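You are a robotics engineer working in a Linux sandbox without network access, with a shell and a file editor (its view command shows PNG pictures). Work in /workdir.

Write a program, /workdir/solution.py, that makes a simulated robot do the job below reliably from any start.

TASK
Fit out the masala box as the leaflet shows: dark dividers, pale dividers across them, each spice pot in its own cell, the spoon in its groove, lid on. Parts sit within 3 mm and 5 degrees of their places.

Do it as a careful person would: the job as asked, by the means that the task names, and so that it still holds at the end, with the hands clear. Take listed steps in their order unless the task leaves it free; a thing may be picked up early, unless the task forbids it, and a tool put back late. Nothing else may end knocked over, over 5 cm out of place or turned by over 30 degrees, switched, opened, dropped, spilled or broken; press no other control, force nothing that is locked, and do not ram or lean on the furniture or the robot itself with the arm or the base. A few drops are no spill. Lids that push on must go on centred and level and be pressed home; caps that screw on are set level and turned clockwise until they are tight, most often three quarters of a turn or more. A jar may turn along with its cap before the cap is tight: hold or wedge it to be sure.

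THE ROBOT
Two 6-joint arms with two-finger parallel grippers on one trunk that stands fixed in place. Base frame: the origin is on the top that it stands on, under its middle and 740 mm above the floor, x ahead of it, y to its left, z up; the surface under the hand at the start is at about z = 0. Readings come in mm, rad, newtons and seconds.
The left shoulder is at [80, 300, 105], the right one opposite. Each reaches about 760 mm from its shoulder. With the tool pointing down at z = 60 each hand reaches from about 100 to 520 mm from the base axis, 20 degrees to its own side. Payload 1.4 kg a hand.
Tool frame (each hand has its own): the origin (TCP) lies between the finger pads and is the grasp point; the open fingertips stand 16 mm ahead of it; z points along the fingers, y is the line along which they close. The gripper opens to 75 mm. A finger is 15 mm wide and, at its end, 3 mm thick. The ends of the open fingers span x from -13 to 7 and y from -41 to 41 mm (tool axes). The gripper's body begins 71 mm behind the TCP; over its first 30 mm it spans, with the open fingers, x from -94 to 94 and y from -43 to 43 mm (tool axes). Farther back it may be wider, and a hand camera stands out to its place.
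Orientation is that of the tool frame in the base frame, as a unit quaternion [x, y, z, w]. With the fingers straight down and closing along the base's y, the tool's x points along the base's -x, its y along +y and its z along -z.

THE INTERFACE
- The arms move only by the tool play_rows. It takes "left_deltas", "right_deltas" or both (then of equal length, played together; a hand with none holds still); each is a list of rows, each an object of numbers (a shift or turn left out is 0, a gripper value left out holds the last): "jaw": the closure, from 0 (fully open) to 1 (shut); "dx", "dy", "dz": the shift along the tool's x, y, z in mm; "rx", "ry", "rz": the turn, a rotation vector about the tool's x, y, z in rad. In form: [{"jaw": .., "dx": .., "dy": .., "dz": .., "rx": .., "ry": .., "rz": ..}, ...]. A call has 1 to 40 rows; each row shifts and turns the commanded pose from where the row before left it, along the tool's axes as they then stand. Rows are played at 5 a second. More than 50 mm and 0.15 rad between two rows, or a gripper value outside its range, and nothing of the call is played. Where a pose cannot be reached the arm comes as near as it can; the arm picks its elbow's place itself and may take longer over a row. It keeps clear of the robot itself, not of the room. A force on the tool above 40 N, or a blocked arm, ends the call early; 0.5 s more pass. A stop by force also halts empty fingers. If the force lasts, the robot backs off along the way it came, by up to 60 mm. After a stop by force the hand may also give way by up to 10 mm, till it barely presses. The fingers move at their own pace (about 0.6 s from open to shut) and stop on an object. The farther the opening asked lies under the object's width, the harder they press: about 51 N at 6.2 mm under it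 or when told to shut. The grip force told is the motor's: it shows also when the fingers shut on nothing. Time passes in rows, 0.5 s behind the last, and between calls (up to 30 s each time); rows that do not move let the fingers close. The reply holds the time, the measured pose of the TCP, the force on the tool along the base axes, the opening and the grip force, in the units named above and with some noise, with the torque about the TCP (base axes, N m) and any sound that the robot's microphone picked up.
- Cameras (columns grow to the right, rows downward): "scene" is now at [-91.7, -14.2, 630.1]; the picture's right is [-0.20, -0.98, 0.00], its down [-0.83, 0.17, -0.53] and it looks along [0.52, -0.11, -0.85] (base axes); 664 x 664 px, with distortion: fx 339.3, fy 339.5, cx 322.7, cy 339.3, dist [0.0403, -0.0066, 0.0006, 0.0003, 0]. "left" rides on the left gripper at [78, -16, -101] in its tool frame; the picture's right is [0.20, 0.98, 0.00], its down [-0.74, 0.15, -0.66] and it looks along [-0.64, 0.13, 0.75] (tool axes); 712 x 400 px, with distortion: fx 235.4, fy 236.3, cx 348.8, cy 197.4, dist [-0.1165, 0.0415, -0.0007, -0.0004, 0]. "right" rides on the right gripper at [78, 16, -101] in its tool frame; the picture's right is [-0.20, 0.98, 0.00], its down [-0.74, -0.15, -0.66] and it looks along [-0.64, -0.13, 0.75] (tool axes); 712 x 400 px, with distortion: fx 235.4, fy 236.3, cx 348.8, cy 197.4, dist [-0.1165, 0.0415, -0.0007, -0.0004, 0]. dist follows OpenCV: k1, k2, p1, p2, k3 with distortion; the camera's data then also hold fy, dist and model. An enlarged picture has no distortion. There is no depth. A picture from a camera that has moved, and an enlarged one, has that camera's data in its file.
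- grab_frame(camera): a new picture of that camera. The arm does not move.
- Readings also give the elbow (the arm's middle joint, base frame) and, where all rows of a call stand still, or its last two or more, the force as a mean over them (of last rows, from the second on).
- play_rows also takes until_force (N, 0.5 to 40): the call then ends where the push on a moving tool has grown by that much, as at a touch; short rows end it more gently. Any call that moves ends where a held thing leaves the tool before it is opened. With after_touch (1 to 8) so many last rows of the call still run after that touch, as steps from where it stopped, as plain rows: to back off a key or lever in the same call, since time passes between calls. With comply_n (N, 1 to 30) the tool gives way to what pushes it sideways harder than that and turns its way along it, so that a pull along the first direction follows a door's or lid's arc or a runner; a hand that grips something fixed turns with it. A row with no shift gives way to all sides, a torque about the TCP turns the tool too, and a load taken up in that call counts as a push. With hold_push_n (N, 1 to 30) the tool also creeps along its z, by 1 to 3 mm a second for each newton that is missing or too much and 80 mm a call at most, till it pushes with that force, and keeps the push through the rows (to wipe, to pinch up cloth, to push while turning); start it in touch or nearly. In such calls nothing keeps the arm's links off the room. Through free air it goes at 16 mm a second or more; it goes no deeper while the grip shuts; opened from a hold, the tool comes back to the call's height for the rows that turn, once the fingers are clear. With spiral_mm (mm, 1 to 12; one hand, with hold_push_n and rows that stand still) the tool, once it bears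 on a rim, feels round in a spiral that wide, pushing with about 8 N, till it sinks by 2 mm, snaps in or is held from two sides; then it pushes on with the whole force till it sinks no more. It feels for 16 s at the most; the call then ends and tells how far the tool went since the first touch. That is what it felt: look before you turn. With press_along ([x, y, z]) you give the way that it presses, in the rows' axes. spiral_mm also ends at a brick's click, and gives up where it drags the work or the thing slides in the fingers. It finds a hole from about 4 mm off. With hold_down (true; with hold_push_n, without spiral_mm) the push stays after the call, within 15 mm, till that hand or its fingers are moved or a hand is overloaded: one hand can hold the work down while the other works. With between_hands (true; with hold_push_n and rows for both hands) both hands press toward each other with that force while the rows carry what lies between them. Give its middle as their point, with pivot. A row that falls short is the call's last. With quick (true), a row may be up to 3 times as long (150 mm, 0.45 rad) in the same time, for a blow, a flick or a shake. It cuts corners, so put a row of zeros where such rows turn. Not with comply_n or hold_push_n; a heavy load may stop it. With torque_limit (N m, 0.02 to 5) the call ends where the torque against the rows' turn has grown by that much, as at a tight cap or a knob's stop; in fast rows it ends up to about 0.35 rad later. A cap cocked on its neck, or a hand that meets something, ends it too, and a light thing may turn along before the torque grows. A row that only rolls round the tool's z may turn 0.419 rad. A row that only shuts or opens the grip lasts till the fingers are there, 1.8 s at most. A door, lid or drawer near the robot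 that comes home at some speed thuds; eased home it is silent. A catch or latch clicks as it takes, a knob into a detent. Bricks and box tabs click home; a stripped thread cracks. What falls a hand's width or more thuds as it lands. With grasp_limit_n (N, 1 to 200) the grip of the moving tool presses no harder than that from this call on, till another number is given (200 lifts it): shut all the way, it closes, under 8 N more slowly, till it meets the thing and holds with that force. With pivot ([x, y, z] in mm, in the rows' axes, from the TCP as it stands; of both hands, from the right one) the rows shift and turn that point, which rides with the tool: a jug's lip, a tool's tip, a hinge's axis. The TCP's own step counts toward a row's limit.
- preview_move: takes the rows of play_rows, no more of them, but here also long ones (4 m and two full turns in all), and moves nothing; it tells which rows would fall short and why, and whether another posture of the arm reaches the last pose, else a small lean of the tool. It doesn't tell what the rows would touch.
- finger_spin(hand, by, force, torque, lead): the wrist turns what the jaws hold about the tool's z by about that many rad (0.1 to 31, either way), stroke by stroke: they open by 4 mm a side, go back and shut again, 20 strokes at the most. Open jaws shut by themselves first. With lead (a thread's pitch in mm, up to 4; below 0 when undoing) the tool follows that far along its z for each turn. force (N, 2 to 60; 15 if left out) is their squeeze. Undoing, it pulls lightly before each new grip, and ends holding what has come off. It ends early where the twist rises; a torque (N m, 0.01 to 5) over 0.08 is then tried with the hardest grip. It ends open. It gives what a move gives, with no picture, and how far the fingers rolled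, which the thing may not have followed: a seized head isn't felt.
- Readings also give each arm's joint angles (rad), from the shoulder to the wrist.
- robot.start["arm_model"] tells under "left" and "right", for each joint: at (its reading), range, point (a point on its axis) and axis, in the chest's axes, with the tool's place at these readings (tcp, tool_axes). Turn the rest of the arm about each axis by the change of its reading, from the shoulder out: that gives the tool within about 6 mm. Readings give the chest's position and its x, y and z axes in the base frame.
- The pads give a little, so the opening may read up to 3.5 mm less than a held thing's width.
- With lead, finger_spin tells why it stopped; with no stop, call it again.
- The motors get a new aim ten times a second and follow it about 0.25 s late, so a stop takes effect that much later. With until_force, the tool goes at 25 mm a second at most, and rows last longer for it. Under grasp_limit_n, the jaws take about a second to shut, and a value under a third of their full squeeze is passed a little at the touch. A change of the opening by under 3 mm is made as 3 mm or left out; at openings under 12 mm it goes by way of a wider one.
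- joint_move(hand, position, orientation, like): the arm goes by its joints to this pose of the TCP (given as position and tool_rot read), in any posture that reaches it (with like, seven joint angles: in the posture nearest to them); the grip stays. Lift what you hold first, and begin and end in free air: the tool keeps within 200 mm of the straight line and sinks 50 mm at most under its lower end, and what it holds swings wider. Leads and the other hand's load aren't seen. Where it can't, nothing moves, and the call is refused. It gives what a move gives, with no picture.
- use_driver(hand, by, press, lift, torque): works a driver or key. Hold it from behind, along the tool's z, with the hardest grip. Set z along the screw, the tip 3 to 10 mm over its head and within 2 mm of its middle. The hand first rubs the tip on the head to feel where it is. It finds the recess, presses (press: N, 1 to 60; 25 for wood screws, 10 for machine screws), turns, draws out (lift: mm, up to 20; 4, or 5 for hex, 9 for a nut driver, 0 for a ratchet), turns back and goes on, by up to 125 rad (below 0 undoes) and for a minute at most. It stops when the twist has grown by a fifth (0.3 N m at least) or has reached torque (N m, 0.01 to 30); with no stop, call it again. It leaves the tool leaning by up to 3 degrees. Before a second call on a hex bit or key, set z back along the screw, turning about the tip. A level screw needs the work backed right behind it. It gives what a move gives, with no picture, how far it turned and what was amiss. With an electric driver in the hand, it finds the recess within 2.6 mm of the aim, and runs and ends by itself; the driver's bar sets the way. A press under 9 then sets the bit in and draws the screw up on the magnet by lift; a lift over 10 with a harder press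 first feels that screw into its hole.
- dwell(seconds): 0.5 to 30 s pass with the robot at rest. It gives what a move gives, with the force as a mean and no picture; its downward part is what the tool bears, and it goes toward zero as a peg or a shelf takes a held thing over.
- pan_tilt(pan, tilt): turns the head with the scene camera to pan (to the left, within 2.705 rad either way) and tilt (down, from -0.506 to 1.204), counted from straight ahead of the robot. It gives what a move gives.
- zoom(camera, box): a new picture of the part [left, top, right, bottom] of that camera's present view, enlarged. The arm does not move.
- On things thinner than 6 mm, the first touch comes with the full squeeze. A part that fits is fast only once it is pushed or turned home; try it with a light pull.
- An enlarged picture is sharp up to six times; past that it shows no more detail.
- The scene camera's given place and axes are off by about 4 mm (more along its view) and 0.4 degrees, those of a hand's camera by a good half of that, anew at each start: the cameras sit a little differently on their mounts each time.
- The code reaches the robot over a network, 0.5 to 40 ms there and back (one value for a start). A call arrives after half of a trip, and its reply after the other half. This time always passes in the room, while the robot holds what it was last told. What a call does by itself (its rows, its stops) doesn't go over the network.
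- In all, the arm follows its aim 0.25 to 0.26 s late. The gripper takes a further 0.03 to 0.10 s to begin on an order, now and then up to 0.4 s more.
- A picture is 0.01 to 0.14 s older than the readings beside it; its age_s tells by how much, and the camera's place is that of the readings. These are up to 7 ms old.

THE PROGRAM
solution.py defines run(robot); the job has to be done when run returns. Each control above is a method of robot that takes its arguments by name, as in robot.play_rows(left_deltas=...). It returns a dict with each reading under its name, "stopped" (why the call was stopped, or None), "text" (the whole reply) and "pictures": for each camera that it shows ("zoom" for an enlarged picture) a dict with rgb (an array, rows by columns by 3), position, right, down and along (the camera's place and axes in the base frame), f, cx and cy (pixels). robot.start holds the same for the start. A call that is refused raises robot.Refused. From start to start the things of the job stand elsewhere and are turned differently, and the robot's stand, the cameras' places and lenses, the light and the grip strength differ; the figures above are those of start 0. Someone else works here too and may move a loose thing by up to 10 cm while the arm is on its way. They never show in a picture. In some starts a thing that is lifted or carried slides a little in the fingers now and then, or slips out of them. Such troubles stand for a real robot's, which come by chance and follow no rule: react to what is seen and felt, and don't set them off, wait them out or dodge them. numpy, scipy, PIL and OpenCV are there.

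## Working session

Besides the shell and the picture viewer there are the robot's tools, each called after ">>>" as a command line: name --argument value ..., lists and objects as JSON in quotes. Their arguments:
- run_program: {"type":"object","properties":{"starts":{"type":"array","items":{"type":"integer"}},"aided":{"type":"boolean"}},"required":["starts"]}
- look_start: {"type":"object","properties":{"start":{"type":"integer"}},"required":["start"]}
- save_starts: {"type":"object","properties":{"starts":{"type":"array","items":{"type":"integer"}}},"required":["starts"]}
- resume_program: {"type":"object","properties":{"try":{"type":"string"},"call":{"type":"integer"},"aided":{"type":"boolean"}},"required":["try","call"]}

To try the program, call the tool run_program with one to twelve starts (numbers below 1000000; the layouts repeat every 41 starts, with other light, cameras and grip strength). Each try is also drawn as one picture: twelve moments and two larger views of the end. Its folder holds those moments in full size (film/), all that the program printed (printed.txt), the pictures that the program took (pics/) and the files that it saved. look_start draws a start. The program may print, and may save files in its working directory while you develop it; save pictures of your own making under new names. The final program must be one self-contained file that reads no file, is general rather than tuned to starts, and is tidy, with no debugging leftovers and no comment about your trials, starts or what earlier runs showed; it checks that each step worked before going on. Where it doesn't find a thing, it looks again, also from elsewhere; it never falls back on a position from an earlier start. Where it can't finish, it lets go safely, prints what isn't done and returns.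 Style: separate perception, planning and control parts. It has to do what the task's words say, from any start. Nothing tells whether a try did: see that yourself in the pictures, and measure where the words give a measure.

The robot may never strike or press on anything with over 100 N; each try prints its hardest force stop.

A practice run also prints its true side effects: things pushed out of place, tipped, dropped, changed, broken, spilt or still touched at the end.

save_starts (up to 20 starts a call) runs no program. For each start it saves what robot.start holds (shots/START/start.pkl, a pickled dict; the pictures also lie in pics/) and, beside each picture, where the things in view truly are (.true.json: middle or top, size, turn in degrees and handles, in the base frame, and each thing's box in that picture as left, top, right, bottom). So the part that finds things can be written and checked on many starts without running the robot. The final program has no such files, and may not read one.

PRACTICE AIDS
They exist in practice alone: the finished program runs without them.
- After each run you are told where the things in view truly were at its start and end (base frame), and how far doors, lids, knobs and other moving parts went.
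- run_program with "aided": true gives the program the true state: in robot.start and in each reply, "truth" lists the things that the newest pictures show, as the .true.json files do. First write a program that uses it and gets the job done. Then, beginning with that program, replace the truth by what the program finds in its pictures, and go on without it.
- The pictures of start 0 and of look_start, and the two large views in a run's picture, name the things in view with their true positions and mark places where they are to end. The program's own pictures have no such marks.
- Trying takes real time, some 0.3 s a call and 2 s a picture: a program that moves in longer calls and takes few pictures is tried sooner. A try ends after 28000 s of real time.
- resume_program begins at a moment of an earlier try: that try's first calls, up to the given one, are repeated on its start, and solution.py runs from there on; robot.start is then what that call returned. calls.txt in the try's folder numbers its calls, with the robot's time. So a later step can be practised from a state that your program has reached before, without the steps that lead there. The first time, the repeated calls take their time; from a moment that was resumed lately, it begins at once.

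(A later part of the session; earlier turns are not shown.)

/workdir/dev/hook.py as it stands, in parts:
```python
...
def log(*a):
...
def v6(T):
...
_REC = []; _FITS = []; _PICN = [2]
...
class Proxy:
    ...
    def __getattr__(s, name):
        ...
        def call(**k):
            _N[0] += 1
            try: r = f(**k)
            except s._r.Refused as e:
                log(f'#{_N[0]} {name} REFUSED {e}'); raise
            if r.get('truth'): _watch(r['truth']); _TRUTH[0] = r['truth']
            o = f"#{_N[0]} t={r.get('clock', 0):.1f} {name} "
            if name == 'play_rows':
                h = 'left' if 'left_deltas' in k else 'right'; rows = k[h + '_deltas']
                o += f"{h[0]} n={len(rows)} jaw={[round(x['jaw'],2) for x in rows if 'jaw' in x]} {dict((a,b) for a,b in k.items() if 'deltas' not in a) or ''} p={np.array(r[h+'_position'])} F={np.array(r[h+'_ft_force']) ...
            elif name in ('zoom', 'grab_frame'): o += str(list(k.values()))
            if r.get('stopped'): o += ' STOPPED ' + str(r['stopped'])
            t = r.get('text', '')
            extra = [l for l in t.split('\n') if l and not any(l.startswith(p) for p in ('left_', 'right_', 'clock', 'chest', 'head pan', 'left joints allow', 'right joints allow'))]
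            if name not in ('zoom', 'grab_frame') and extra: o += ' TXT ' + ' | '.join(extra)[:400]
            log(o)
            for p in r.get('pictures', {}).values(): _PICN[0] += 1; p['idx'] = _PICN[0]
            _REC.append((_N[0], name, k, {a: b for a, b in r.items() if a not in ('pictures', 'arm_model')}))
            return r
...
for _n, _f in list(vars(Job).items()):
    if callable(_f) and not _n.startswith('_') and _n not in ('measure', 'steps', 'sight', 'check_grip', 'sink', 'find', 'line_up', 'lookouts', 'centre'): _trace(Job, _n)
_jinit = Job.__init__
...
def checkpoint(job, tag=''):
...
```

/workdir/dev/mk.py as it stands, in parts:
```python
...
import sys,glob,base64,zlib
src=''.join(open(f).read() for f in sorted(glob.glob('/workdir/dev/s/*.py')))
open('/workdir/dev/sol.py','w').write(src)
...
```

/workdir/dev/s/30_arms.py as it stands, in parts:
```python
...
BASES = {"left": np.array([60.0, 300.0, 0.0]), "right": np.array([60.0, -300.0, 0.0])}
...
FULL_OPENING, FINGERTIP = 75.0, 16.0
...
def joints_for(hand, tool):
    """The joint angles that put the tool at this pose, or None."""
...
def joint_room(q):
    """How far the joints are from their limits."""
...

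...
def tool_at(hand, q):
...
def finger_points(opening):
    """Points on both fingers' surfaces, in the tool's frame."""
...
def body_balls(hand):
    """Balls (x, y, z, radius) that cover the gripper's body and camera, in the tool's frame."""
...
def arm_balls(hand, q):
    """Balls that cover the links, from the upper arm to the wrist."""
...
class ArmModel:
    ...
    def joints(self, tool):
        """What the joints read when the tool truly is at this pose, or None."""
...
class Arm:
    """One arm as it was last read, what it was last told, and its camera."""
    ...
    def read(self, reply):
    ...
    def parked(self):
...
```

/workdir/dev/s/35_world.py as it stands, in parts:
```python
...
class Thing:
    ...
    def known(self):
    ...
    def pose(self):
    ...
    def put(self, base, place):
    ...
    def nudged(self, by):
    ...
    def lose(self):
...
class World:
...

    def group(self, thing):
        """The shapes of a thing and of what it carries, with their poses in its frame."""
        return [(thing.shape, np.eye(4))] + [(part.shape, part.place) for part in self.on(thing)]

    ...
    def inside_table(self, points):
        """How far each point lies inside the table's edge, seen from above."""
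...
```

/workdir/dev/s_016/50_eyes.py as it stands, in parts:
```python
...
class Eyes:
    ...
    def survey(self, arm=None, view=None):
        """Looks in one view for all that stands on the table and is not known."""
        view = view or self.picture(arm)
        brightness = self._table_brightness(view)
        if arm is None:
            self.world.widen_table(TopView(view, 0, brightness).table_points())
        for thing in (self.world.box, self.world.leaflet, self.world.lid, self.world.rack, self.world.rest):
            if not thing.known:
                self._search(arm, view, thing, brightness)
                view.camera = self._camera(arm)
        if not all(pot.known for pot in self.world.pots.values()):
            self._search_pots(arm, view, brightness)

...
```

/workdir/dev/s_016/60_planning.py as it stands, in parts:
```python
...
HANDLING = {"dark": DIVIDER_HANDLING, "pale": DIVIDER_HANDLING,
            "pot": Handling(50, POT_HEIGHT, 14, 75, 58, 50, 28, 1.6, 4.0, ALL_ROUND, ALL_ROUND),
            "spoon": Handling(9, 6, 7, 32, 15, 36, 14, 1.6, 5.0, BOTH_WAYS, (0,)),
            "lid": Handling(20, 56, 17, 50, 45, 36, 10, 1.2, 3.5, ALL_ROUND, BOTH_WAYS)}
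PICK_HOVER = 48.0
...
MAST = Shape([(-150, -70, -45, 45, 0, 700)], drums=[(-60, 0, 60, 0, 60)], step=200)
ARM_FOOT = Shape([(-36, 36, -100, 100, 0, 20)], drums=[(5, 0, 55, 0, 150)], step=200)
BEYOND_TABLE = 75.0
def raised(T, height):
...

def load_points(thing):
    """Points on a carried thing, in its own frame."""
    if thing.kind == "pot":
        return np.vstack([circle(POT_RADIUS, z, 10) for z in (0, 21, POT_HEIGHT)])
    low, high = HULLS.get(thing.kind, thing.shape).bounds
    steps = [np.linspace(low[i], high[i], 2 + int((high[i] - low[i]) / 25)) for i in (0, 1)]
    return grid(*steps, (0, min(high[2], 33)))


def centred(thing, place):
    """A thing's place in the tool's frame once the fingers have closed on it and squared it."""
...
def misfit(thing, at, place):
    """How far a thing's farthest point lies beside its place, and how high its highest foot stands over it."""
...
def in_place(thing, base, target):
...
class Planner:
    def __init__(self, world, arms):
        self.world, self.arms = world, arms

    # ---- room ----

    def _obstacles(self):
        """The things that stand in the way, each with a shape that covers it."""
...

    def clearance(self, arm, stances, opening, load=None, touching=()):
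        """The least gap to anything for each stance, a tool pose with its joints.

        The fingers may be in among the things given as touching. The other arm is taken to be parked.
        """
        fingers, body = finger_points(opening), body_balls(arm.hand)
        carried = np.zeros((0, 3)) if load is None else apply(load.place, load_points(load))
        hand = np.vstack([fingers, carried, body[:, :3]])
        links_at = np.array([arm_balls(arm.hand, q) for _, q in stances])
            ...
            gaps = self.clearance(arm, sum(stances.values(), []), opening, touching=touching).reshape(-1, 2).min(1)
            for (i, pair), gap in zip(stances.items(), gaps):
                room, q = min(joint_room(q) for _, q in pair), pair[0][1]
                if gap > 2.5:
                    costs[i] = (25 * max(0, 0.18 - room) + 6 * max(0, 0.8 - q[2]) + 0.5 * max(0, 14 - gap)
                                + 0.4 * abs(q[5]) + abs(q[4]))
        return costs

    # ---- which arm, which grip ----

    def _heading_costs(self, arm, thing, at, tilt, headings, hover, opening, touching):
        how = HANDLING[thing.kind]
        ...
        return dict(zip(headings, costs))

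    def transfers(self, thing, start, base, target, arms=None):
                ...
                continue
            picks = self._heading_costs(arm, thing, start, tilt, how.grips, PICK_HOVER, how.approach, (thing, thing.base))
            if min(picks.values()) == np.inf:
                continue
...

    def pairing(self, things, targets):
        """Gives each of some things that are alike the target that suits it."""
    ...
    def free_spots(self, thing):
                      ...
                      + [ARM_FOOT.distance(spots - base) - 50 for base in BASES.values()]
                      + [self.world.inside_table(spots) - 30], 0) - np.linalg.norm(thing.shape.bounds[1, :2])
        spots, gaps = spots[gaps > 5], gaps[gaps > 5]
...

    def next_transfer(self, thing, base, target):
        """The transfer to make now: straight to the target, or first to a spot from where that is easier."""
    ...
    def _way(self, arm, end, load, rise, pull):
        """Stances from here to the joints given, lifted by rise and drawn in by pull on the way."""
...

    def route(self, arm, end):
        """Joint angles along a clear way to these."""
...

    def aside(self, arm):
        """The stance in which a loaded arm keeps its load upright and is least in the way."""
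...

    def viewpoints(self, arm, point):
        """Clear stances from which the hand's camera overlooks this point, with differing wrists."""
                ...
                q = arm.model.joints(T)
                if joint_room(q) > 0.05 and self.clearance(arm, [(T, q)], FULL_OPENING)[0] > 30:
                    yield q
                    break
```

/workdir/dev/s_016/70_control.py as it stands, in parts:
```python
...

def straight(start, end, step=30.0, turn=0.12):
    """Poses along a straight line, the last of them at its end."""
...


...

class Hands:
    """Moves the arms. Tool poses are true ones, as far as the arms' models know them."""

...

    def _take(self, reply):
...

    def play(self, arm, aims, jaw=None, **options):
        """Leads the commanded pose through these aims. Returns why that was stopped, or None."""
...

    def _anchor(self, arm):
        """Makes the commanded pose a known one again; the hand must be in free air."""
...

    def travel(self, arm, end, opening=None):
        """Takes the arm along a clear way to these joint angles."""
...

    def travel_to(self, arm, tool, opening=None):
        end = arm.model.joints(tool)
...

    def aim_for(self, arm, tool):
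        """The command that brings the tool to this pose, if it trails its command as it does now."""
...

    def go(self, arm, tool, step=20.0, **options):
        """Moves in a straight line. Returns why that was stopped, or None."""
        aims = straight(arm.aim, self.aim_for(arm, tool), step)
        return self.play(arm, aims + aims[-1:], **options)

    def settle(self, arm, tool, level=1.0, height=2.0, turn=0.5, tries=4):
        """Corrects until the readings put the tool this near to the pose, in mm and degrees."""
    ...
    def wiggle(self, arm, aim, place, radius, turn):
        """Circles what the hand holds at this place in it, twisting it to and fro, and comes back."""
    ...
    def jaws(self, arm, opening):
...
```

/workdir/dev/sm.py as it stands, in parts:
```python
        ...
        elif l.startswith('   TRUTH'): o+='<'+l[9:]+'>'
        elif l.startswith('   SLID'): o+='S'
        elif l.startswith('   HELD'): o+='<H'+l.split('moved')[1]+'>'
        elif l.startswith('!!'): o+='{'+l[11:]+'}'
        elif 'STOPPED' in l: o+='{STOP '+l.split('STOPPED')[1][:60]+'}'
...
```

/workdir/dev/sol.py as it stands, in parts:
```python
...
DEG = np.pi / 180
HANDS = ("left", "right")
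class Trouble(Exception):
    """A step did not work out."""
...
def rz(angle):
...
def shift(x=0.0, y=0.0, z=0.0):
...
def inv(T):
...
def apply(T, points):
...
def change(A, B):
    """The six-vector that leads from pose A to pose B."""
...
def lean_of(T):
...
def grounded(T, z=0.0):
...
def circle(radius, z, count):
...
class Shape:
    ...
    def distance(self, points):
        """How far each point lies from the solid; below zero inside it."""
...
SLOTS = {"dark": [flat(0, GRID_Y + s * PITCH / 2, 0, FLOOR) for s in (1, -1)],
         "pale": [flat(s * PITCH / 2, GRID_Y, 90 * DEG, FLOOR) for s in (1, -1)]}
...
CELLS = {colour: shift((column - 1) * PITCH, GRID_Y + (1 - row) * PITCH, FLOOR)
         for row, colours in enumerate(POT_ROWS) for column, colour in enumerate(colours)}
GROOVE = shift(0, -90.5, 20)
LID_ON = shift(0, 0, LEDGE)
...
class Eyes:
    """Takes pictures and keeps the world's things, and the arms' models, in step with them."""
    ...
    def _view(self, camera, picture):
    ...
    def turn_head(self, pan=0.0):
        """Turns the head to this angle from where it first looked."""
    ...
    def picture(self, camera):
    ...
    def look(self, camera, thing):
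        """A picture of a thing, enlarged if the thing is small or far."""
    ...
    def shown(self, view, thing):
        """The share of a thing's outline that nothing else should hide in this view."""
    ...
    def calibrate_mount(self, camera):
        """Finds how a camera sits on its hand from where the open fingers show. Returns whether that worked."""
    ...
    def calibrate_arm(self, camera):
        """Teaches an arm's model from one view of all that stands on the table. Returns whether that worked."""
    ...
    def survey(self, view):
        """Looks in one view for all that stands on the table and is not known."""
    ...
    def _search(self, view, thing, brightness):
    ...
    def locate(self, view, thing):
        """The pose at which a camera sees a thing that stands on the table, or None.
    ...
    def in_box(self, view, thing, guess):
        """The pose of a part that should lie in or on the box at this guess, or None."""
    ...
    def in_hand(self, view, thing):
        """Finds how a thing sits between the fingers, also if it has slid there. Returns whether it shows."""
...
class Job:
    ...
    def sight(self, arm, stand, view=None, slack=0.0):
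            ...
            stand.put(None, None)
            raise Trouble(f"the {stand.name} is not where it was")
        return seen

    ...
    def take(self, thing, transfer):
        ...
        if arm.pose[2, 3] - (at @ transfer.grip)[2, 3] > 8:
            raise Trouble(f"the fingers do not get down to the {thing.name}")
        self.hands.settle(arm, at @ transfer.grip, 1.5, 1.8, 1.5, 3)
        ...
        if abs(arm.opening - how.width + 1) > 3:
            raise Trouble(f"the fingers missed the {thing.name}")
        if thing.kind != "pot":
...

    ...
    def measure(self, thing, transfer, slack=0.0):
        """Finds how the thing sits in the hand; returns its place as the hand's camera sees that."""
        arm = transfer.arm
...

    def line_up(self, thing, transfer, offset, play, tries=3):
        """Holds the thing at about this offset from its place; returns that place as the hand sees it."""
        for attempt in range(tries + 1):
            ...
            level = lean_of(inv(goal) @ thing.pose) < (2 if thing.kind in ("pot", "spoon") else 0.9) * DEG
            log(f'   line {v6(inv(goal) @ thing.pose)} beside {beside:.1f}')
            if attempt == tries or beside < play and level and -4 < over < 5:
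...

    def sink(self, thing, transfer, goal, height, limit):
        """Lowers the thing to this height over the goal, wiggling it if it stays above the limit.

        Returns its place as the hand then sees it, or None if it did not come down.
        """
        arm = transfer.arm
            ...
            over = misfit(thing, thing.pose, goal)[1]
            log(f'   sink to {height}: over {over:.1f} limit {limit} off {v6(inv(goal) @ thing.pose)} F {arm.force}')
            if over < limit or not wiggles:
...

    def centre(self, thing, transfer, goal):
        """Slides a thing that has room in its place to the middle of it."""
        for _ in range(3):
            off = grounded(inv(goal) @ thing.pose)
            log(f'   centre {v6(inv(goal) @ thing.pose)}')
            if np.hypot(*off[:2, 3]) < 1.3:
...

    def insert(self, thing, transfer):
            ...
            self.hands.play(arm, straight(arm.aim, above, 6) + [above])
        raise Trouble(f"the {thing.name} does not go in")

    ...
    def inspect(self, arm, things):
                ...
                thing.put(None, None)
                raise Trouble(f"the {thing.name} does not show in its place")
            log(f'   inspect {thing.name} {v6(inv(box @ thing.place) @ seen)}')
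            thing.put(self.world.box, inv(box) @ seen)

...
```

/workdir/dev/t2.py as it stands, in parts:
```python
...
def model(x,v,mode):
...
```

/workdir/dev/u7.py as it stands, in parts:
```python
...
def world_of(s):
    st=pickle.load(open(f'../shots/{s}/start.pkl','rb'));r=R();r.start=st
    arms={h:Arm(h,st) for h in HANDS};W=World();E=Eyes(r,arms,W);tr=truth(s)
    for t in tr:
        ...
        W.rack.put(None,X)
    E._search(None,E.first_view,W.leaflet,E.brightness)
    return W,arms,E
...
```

```bash
cd /workdir/dev; python3 - <<'EOF'
s=open('s/60_planning.py').read()
a=s.index('    def clearance(self');b=s.index('    # ---- which arm, which grip')
s=s[:a]+'''    def _gaps(self, arm, stances, opening, load=None, touching=()):
        """For each stance, a tool pose with its joints: the least gap to the surroundings, and to the robot itself.

        The fingers may be in among the things given as touching. The other arm is taken to be parked.
        """
        fingers, body = finger_points(opening), body_balls(arm.hand)
        carried = np.zeros((0, 3)) if load is None else apply(load.place, load_points(load))
        hand = np.vstack([fingers, carried, body[:, :3]])
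        links_at = np.array([arm_balls(arm.hand, q) for _, q in stances])
        points = np.concatenate([[apply(T, hand) for T, _ in stances], links_at[..., :3]], 1)
        radii = np.r_[np.zeros(len(fingers) + len(carried)), body[:, 3], links_at[0, :, 3]]
        index = np.arange(len(radii))
        is_finger, is_link = index < len(fingers), index >= len(hand)
        flattened = points.reshape(-1, 3)

        def gaps_to(shape, T):
            return shape.distance(apply(inv(T), flattened)).reshape(points.shape[:2]) - radii

        outer = np.where(is_finger & bool(touching), np.inf, points[..., 2] - radii)
        outer = np.minimum(outer, self.world.inside_table(flattened).reshape(outer.shape) + BEYOND_TABLE - radii)
        for thing, hull in self._obstacles():
            outer = np.minimum(outer, np.where(is_finger & (thing in touching), np.inf, gaps_to(hull, thing.pose)))
        inner = gaps_to(MAST, np.eye(4))
        for other in self.arms.values():
            inner = np.minimum(inner, np.where(is_link & (other is arm), np.inf, gaps_to(ARM_FOOT, shift(*BASES[other.hand]))))
            if other is arm:
                balls, counted = links_at[:, None, :2], ~is_link
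            else:
                body = body_balls(other.hand)
                body[:, :3] = apply(tool_at(other.hand, other.park), body[:, :3])
                balls, counted = np.vstack([arm_balls(other.hand, other.park), body])[None, None], True
            between_balls = np.linalg.norm(points[:, :, None] - balls[..., :3], axis=-1) - balls[..., 3]
            inner = np.minimum(inner, np.where(counted, between_balls.min(2) - radii, np.inf))
        return outer.min(1), inner.min(1)

    def clearance(self, arm, stances, opening, load=None):
        return np.minimum(*self._gaps(arm, stances, opening, load))

    def bar(self, arm, tool):
        """Notes a tool pose at which the arm turned out not to be able to work."""
        q = arm.model.joints(tool)
        if q is not None:
            self.barred[arm].append(q)

    def _near_barred(self, arm, q):
        distances = np.array([np.linalg.norm(q - other) for other in self.barred[arm]])
        return np.inf if (distances < 0.06).any() else 8 * np.exp(-0.5 * (distances / 0.35) ** 2).sum()

    def strain(self, arm, tools, hover, opening, touching):
        """What speaks against working at each of these tool poses and over it; infinite where it cannot be done."""
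        costs, stances = np.full(len(tools), np.inf), {}
        for i, T in enumerate(tools):
            if joint_room(joints_for(arm.hand, T)) > -0.1:
                pair = [(at, arm.model.joints(at)) for at in (T, raised(T, hover))]
                if min(joint_room(q) for _, q in pair) > 0.03:
                    stances[i] = pair
        if stances:
            gaps = self._gaps(arm, sum(stances.values(), []), opening, touching=touching)
            for (i, pair), outer, inner in zip(stances.items(), *(part.reshape(-1, 2).min(1) for part in gaps)):
                room, q = min(joint_room(q) for _, q in pair), pair[0][1]
                if min(outer, inner) > 2.5:
                    costs[i] = (25 * max(0, 0.18 - room) + 6 * max(0, 0.8 - q[2]) + 0.4 * abs(q[5]) + abs(q[4])
                                + 0.5 * max(0, 14 - outer) + 0.12 * max(0, 55 - inner) + self._near_barred(arm, q))
        return costs

'''+s[b:]
s=s.replace('''        self.world, self.arms = world, arms

''','''        self.world, self.arms = world, arms
        self.barred = {arm: [] for arm in arms.values()}

''')
s=s.replace('''            picks = self._heading_costs(arm, thing, start, tilt, how.grips, PICK_HOVER, how.approach, (thing, thing.base))
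''','''            picks = self._heading_costs(arm, thing, start, tilt, how.grips, PICK_HOVER, approach_opening(thing),
                                        (thing, thing.base))
''')
s=s.replace('''def load_points(thing):''','''def approach_opening(thing):
    how = HANDLING[thing.kind]
    return how.release if isinstance(thing.base, Thing) and thing.base.kind == "box" else how.approach


def load_points(thing):''')
s=s.replace("+ [self.world.inside_table(spots) - 30], 0) - np.linalg.norm(thing.shape.bounds[1, :2])","+ [self.world.inside_table(spots) - 30], 0) - thing.radius")
a=s.index('    def route(self');b=s.index('    def aside(')
s=s[:a]+'''    def routes(self, arm, end):
        """Lists of joint angles along ways to these: first those with room to spare, then the tight ones."""
        load, tight = self.world.load(arm), []
        for rise, pull in ((25, 0), (0, 0), (55, 0), (25, 70), (100, 0), (70, 130), (70, -90), (170, 50), (170, -120)):
            stances = self._way(arm, end, load, rise, pull)
            gaps = self.clearance(arm, stances, max(arm.opening, 60 * (load is None)), load)
            from_start, to_end = (np.array([np.linalg.norm(T[:3, 3] - stances[i][0][:3, 3]) for T, _ in stances])
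                                  for i in (0, -1))
            wanted = np.minimum(18, np.minimum(gaps[0] + 0.15 * from_start, gaps[-1] + 0.15 * to_end) - 3)
            lack, route = (wanted - gaps).max(), [q for _, q in stances[1:]]
            if lack <= 0:
                yield route
            elif lack < 12:
                tight.append((lack, route))
        yield from (route for _, route in sorted(tight, key=lambda entry: entry[0]))

'''+s[b:]
s=s.replace('''                if joint_room(q) > 0.05 and self.clearance(arm, [(T, q)], FULL_OPENING)[0] > 30:
''','''                if joint_room(q) > 0.05 and self.clearance(arm, [(T, q)], FULL_OPENING)[0] > 35:
''')
open('s/60_planning.py','w').write(s)

s=open('s/70_control.py').read()
s=s.replace('''class Hands:''','''def rows_along(aims):
    """The rows that lead from the first of these poses through the others."""
    return [dict(zip(("dx", "dy", "dz", "rx", "ry", "rz"), change(A, B).tolist())) for A, B in zip(aims, aims[1:])]


class Hands:''')
a=s.index('    def play(self');b=s.index('    def _anchor')
s=s[:a]+'''    def play(self, arm, aims, jaw=None):
        """Leads the commanded pose through these aims. Returns why that was cut short, or None."""
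        for first in range(0, len(aims), MOST_ROWS):
            rows = rows_along([arm.aim, *aims[first:first + MOST_ROWS]])
            if jaw is not None:
                rows[0]["jaw"] = float(jaw)
            reply = self._take(self.robot.play_rows(**{f"{arm.hand}_deltas": rows}))
            arm.aim = aims[first + len(rows) - 1]
            if reply["stopped"] or "out of reach" in reply["text"]:
                arm.aim, arm.aim_sure = arm.reading, False
                return reply["stopped"] or f"the {arm.hand} arm fell short"
        return None

    def _would_follow(self, arm, aims):
        """Asks the robot whether it can follow these aims."""
        picked = [aims[i] for i in np.linspace(len(aims) - 1, 0, min(len(aims), MOST_ROWS)).astype(int)[::-1]]
        try:
            reply = self.robot.preview_move(**{f"{arm.hand}_deltas": rows_along([arm.aim, *picked])})
        except self.robot.Refused:
            return False
        return "fall short" not in reply["text"]

'''+s[b:]
s=s.replace('''def straight(start''','''MOST_ROWS = 40


def straight(start''')
a=s.index('    def travel(self');b=s.index('    def travel_to')
s=s[:a]+'''    def _way(self, arm, end, onward=()):
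        """Aims along a clear way to these joint angles, or None. The robot has to accept them and the onward ones."""
        for other in self.arms.values():
            if other is not arm and not other.parked and end is not arm.park:
                self.travel(other, other.park)
        self._anchor(arm)
        for route in itertools.islice(self.planner.routes(arm, end), 5):
            aims = [arm.aim]
            for q in route:
                aims += straight(aims[-1], tool_at(arm.hand, q), 45, 0.14)
            if self._would_follow(arm, [*aims[1:], *onward]):
                return aims[1:]
        return None

    def can_work(self, arm, tool, hover):
        """Whether the arm can get over this tool pose, down to it, and a little to each side of it."""
        stances = [arm.model.joints(T) for T in (raised(tool, hover), *(shift(*p) @ tool for p in circle(6, -1, 4)))]
        if any(q is None for q in stances):
            return False
        return self._way(arm, stances[0], [tool_at(arm.hand, q) for q in stances[1:]]) is not None

    def travel(self, arm, end, opening=None):
        """Takes the arm along a clear way to these joint angles."""
        aims = self._way(arm, end)
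        if aims is None:
            raise Trouble(f"the {arm.hand} arm has no clear way")
        stopped = self.play(arm, aims, None if opening is None else 1 - opening / FULL_OPENING)
        if stopped:
            raise Trouble(stopped)

'''+s[b:]
s=s.replace("def go(self, arm, tool, step=20.0, **options):","def go(self, arm, tool, step=20.0):").replace("return self.play(arm, aims + aims[-1:], **options)","return self.play(arm, aims + aims[-1:])")
open('s/70_control.py','w').write(s)
EOF
cat > s/80_job.py <<'EOF'

# ======================================================================================
# The job
# ======================================================================================

class Job:
    # Sideways offsets for one try after another at putting a thing in, in units of its play.
    NUDGES = ((0, 0), (0, 0), (0.9, 0), (-0.9, 0), (0, 0.9), (0, -0.9))
    ATTEMPTS, ROUNDS = 5, 2

    def __init__(self, robot):
        self.world = World()
        self.arms = {hand: Arm(hand, robot.start, self.world.estimate) for hand in HANDS}
        self.eyes = Eyes(robot, self.arms, self.world)
        self.planner = Planner(self.world, self.arms)
        self.hands = Hands(robot, self.arms, self.planner)
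        self.troubled = False

    # ---- getting to know the table ----

    def prepare(self):
        for arm in self.arms.values():
            self.eyes.calibrate_mount(arm.camera)
        self.eyes.survey(self.eyes.picture(self.eyes.scene))
        self.search(self.world.things)

    def park(self):
        for arm in sorted(self.arms.values(), key=lambda arm: arm.pose[2, 3]):
            if self.world.load(arm):
                self.hands.travel(arm, self.planner.aside(arm))
            elif not arm.parked:
                self.hands.travel(arm, arm.park)

    def visit(self, arm, stances, most):
        """Takes an empty hand to so many of these stances as it can reach, and yields at each."""
        for q in stances:
            if most and self.hands.can_reach(arm, q):
                self.hands.travel(arm, q, FULL_OPENING)
                most -= 1
                yield

    def lookouts(self, things):
        """Brings one camera after another to look for these things, and yields it."""
        self.park()
        for pan in (0, 0.4, -0.4):
            self.eyes.turn_head(pan)
            yield self.eyes.scene
        if not any(self.world.load(arm) for arm in self.arms.values()):
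            last_seen = [thing.last_seen[:3, 3] for thing in things if not thing.known and thing.last_seen is not None]
            for arm, point in self.planner.sweep(last_seen):
                for _ in self.visit(arm, self.planner.viewpoints(arm, point), 1):
                    yield arm.camera

    def search(self, things):
        """Looks round until these things are known. Returns those that were not found."""
        if not all(thing.known for thing in things):
            for camera in self.lookouts(things):
                self.eyes.survey(self.eyes.picture(camera))
                if all(thing.known for thing in things):
                    break
        return [thing for thing in things if not thing.known]

    def take_stock(self):
        """Checks from afar that all that stands on the table is still where it was, and looks for what is not."""
        self.park()
        self.eyes.turn_head()
        whole = self.eyes.picture(self.eyes.scene)
        for thing in self.world.standing():
            if self.eyes.shown(whole, thing) > 0.7 and self.eyes.locate(self.eyes.look(whole.source, thing), thing) is None:
                log(f'   gone {thing.name}')
                thing.lose()
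        self.eyes.survey(whole)
        self.troubled = False

    def calibrate(self, arm):
        if not arm.calibrated:
            done = 0
            for _ in self.visit(arm, self.planner.viewpoints(arm, self.world.box.pose[:3, 3]), 5):
                done += self.eyes.calibrate_arm(arm.camera)
                if done == 3:
                    break
            arm.calibrated = True

    def sight(self, arm, stand, view=None, nudged=0.2):
        """Where the hand's camera sees a thing that stands on the table and may have been nudged."""
        stand.nudged(nudged)
        seen = self.eyes.locate(view or self.eyes.look(arm.camera, stand), stand)
        if seen is None:
            stand.lose()
            raise Trouble(f"the {stand.name} is not where it was")
        return seen

    # ---- taking ----

    def choose(self, thing, target):
        """The planner's best transfer among those that the robot says it can make."""
        for _ in range(20):
            transfer = self.planner.next_transfer(thing, self.world.box, target)
            arm, hover = transfer.arm, HANDLING[thing.kind].hover + 10
            if not arm.calibrated:
                self.calibrate(arm)
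            elif not self.hands.can_work(arm, thing.pose @ transfer.grip, PICK_HOVER):
                self.planner.bar(arm, thing.pose @ transfer.grip)
            elif not self.hands.can_work(arm, transfer.goal @ transfer.grip, hover):
                self.planner.bar(arm, transfer.goal @ transfer.grip)
            else:
                return transfer
        raise Trouble(f"no arm can get at the {thing.name}")

    def take(self, thing, transfer):
        arm, how = transfer.arm, HANDLING[thing.kind]
        stand, place = (thing, np.eye(4)) if thing.base is None else (thing.base, thing.place)
        self.hands.travel_to(arm, raised(thing.pose @ transfer.grip, PICK_HOVER), approach_opening(thing))
        at = self.sight(arm, stand) @ place
        self.hands.go(arm, raised(at @ transfer.grip, how.depth + 10))
        at = self.sight(arm, stand) @ place
        self.hands.settle(arm, raised(at @ transfer.grip, how.depth + 10), 1.5, 6, 1.5)
        if self.hands.go(arm, at @ transfer.grip, 10) or arm.pose[2, 3] - (at @ transfer.grip)[2, 3] > 8:
            self.planner.bar(arm, at @ transfer.grip)
            raise Trouble(f"the fingers do not get down to the {thing.name}")
        self.hands.settle(arm, at @ transfer.grip, 1.5, 1.8, 1.5, 3)
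        self.hands.jaws(arm, 0)
        if abs(arm.opening - how.width + 1) > 3:
            self.hands.jaws(arm, approach_opening(thing))
            raise Trouble(f"the fingers missed the {thing.name}")
        if thing.kind != "pot":
            at = self.sight(arm, stand, self.eyes.picture(arm.camera), 1.5) @ place
        stand.nudged(1.0)
        thing.gripped = centred(thing, inv(arm.pose) @ at)
        thing.put(arm, thing.gripped)
        self.hands.go(arm, raised(arm.pose, PICK_HOVER), 12)
        self.check_grip(arm)

    def lost_grip(self, arm):
        """Whether the hand's load has slipped out; it is then no longer known."""
        thing = self.world.load(arm)
        lost = thing is not None and arm.opening < 0.45 * HANDLING[thing.kind].width
        if lost:
            thing.lose()
        return lost

    def check_grip(self, arm):
        if self.lost_grip(arm):
            raise Trouble(f"the load slipped out of the {arm.hand} hand")

    # ---- setting down ----

    def measure(self, thing, transfer, nudged=0.2):
        """Finds how the thing sits in the hand; returns its place as the hand's camera sees that."""
        arm = transfer.arm
        self.check_grip(arm)
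        view = self.eyes.picture(arm.camera)
        self.eyes.in_hand(view, thing)
        return self.sight(arm, transfer.base, view, nudged) @ transfer.target

    def line_up(self, thing, transfer, offset, play, tries=3):
        """Holds the thing at about this offset from its place; returns that place as the hand sees it."""
        for attempt in range(tries + 1):
            goal = self.measure(thing, transfer)
            beside, over = misfit(thing, thing.pose, goal @ offset)
            level = lean_of(inv(goal) @ thing.pose) < (2 if thing.kind in ("pot", "spoon") else 0.9) * DEG
            log(f'   line {v6(inv(goal) @ thing.pose)} beside {beside:.1f}')
            if attempt == tries or beside < play and level and -4 < over < 5:
                return goal
            spare = np.clip(over, -2, 3) if attempt else 0
            self.hands.go(transfer.arm, goal @ offset @ shift(z=spare) @ inv(thing.place))

    def sink(self, thing, transfer, goal, height, limit):
        """Lowers the thing to this height over the goal, wiggling it if it stays above the limit.

        Returns its place as the hand then sees it, or None if it did not come down.
        """
        arm = transfer.arm
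        home = self.hands.aim_for(arm, goal @ shift(z=(inv(goal) @ thing.pose)[2, 3]) @ inv(thing.place))
        down = raised(home, height - (inv(goal) @ thing.pose)[2, 3])
        self.hands.play(arm, straight(home, down, 3.0) + [down])
        for wiggles in (1, 2, 0):
            goal = self.measure(thing, transfer, 1.0)
            over = misfit(thing, thing.pose, goal)[1]
            log(f'   sink to {height}: over {over:.1f} limit {limit} off {v6(inv(goal) @ thing.pose)} F {arm.force}')
            if over < limit or not wiggles:
                return goal if over < limit else None
            back = goal @ inv(grounded(inv(goal) @ thing.pose)) @ inv(goal)
            turn = 0 if thing.kind == "pot" else 0.4 * DEG * wiggles
            self.hands.wiggle(arm, raised(back @ arm.aim, -1.5), thing.place, 0.8 + 0.5 * wiggles, turn)

    def centre(self, thing, transfer, goal):
        """Slides a thing that has room in its place to the middle of it."""
        for _ in range(3):
            off = grounded(inv(goal) @ thing.pose)
            log(f'   centre {v6(inv(goal) @ thing.pose)}')
            if np.hypot(*off[:2, 3]) < 1.3:
                return
            aim = raised(pose(None, -goal[:3, :3] @ off[:3, 3]) @ transfer.arm.aim, 0.7)
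            self.hands.play(transfer.arm, [aim, aim])
            goal = self.measure(thing, transfer, 0.5)

    def insert(self, thing, transfer):
        arm, how = transfer.arm, HANDLING[thing.kind]
        if how.hover > how.entry + 12:
            goal = self.line_up(thing, transfer, shift(z=how.hover + 8), 4, 2)
            self.hands.go(arm, goal @ shift(z=how.entry + 6) @ inv(thing.place), 8)
        for nudge in self.NUDGES:
            aside = shift(*np.multiply(nudge, how.play))
            goal = self.line_up(thing, transfer, aside @ shift(z=how.entry + 6), how.play)
            above = arm.aim
            goal = self.sink(thing, transfer, goal @ aside, how.entry - 7, how.entry - 2)
            if goal is not None:
                goal = self.sink(thing, transfer, goal, -3, how.seated)
            if goal is not None:
                if thing.kind in ("pot", "spoon"):
                    self.centre(thing, transfer, goal)
                return
            self.hands.play(arm, straight(arm.aim, above, 6) + [above])
        raise Trouble(f"the {thing.name} does not go in")

    def set_down(self, thing, transfer):
        arm, how = transfer.arm, HANDLING[thing.kind]
        self.hands.travel_to(arm, raised(transfer.goal @ inv(thing.place), how.hover + 10))
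        if transfer.base is None:
            self.hands.go(arm, raised(transfer.goal @ inv(thing.place), 12))
            self.hands.go(arm, raised(transfer.goal @ inv(thing.place), -3), 4)
        else:
            self.insert(thing, transfer)
        self.check_grip(arm)
        self.hands.jaws(arm, how.release)
        if transfer.base is None:
            thing.stand(transfer.target, 3.0)
        else:
            thing.put(transfer.base, transfer.target)
        self.hands.go(arm, raised(arm.pose, PICK_HOVER), 12)
        if transfer.base is not None:
            self.inspect(arm, thing)

    def inspect(self, arm, thing):
        """Measures how a thing lies in the box."""
        view = self.eyes.picture(arm.camera)
        box = self.sight(arm, self.world.box, view, 1.0)
        seen = self.eyes.in_box(view, thing, box @ thing.place)
        if seen is None:
            thing.lose()
            raise Trouble(f"the {thing.name} does not show in its place")
        log(f'   inspect {thing.name} {v6(inv(box @ thing.place) @ seen)}')
        thing.put(self.world.box, inv(box) @ seen)

    # ---- the whole of it ----

    def back_off(self):
        """Lifts the hands clear of the things, wherever a trouble has left them."""
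        for arm in self.arms.values():
            self.lost_grip(arm)
            if arm.pose[2, 3] < 100:
                self.hands.play(arm, straight(arm.aim, raised(arm.aim, 100 - arm.pose[2, 3]), 12))

    def bring(self, thing, target):
        """Brings one part to its place in the box, starting afresh after each trouble."""
        box, transfer = self.world.box, None
        for _ in range(self.ATTEMPTS):
            try:
                if self.troubled:
                    self.take_stock()
                if self.search([box, thing]) or in_place(thing, box, target):
                    break
                if not isinstance(thing.base, Arm):
                    transfer = self.choose(thing, target)
                    self.take(thing, transfer)
                self.set_down(thing, transfer)
            except Trouble:
                self.troubled = True
                self.back_off()
        if isinstance(thing.base, Arm):
            raise Trouble(f"the {thing.name} could not be set down")

    def complete(self, placings):
        """Brings each part to its target. One that fails is tried again after the others."""
        for attempt in range(self.ROUNDS + 1):
            left = [(thing, target) for thing, target in placings if not in_place(thing, self.world.box, target)]
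            if left and attempt == self.ROUNDS:
                raise Trouble("not in place: " + ", ".join(thing.name for thing, _ in left))
            for thing, target in left:
                checkpoint(self, thing.name)
                self.bring(thing, target)

    def fit_out(self):
        world = self.world
        for kind, slots in SLOTS.items():
            self.complete(self.planner.pairing([divider for divider in world.dividers if divider.kind == kind], slots))
        self.complete([(world.pots[colour], cell) for colour, cell in CELLS.items()])
        self.complete([(world.spoon, GROOVE)])
        self.complete([(world.lid, LID_ON)])


def run(robot):
    job = Job(robot)
    job.prepare()
    job.fit_out()
    job.park()
EOF
python3 - <<'EOF'
import os;os.chdir('/workdir/dev')
s=open('s/70_control.py').read()
s=s.replace('''    def can_work(self''','''    def can_reach(self, arm, end):
        return self._way(arm, end) is not None

    def can_work(self''')
open('s/70_control.py','w').write(s)
s=open('s/35_world.py').read()
s=s.replace('''    def group(self''','''    def standing(self):
        """The parts that are known to stand on the table."""
        return [thing for thing in self.things if thing.unknowns]

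    def group(self''')
open('s/35_world.py','w').write(s)
s=open('s/60_planning.py').read()
s=s.replace('''    def viewpoints(self''','''    def sweep(self, likely):
        """Pairs of an arm and a point for it to overlook: first the likely points, then the whole table."""
        pairs = [(min(self.arms.values(), key=lambda arm: np.linalg.norm(point - BASES[arm.hand])), point) for point in likely]
        return pairs + [(arm, BASES[arm.hand] + rz(swing * DEG)[:, 0] * far) for arm in self.arms.values()
                        for swing, far in ((0, 560), (50, 520), (100, 330), (0, 330), (-50, 520), (-100, 330))]

    def viewpoints(self''')
open('s/60_planning.py','w').write(s)
s=open('hook.py').read()
s=s.replace("('measure', 'steps', 'sight', 'check_grip', 'sink', 'find', 'line_up', 'lookouts', 'centre')","('measure', 'sight', 'check_grip', 'lost_grip', 'sink', 'search', 'line_up', 'lookouts', 'centre', 'visit', 'complete')")
s=s.replace("            if r.get('stopped'): o += ' STOPPED '","            if name == 'preview_move':\n                log(o + ('ok' if 'fall short' not in r['text'] else 'NO ' + r['text'][:150])); _REC.append((_N[0], name, k, r)); return r\n            if r.get('stopped'): o += ' STOPPED '")
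s=s.replace("if not all(pot","if not all(pot")
open('hook.py','w').write(s)
s=open('sm.py').read()
s=s.replace("        elif l.startswith('   SLID')","        elif 'preview_move NO' in l: o+='n'\n        elif l.startswith('   gone'): o+='('+l[3:]+')'\n        elif l.startswith('Traceback'): o+=' TB '\n        elif l.startswith('   SLID')").replace("        elif l.startswith('   HELD'): o+='<H'+l.split('moved')[1]+'>'\n","")
open('sm.py','w').write(s)
s=open('u7.py').read()
s=s.replace("arms={h:Arm(h,st) for h in HANDS};W=World();","W=World();arms={h:Arm(h,st,W.estimate) for h in HANDS};").replace("E._search(None,E.first_view,W.leaflet,E.brightness)","E._search(E._view(E.scene,st['pictures']['scene']),W.leaflet,E.brightness)")
open('u7.py','w').write(s)
EOF
cat tt.py; python3 mk.py; python3 u7.py 11 12 14
```

```text
import pickle,time,sys,json
from sol import *
np.set_printoptions(precision=2,suppress=True,linewidth=170)
def gam(im,g=0.6): return (255*(im/255.)**g).astype(np.uint8)
def save(n,im): cv2.imwrite(n,im[:,:,::-1])
def logs(run):
    L=pickle.load(open(run+'/e.pkl','rb'));o=[]
    for e in L[1:]:
        for c,p in e[1].get('pictures',{}).items():
            o.append(dict(p=p,cam=e[1].get('cam',c),tag=e[0],read=e[3],truth=e[1].get('truth')))
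    return L[0][1],o
def reading(r,h): return pose(Rotation.from_quat(r[h+'_tool_rot']).as_matrix(),r[h+'_position'])
def draw(fit,k=0,sc=1,col=(0,255,0),im=None):
    v=fit.views[k]
    if im is None:
        im=gam(np.clip(np.exp(v.logs)-8,0,255));im[v.covered>0]//=2
        im=cv2.resize(im,None,fx=sc,fy=sc,interpolation=cv2.INTER_CUBIC)
    for p in fit._edges(v,3000)[1]: cv2.circle(im,tuple((((p+.5)*sc-.5)*16).astype(int)),12,col,-1,cv2.LINE_AA,4)
    return im
def tile(ims,n,size=None):
    H=max(i.shape[0] for i in ims);W=max(i.shape[1] for i in ims);o=np.zeros((H*((len(ims)+n-1)//n),W*n,3),np.uint8)
    for k,i in enumerate(ims): o[k//n*H:k//n*H+i.shape[0],k%n*W:k%n*W+i.shape[1]]=i
    return o if size is None else cv2.resize(o,None,fx=size,fy=size,interpolation=cv2.INTER_AREA)
def xyz(T): return np.r_[T[:3,3],yaw_of(T)/DEG,lean_of(T)/DEG]
11: NOLEAF 112 134 | r23 r23 r23 r23 ? r23 r0 r0 r16 r8 r16 l36(10)>r16 r36 r0 r8  7s
12: 117 134 | l23 l23 l23 l23 r30 XXX r8 l8 XXX r23 l8 l16 l23 l0 l16  8s
14: 134 134 | l30 l23 r36(10) l23 r23 r23 r23 l23 l30 r16 r8 l23 r30 r0 r16  3s
```

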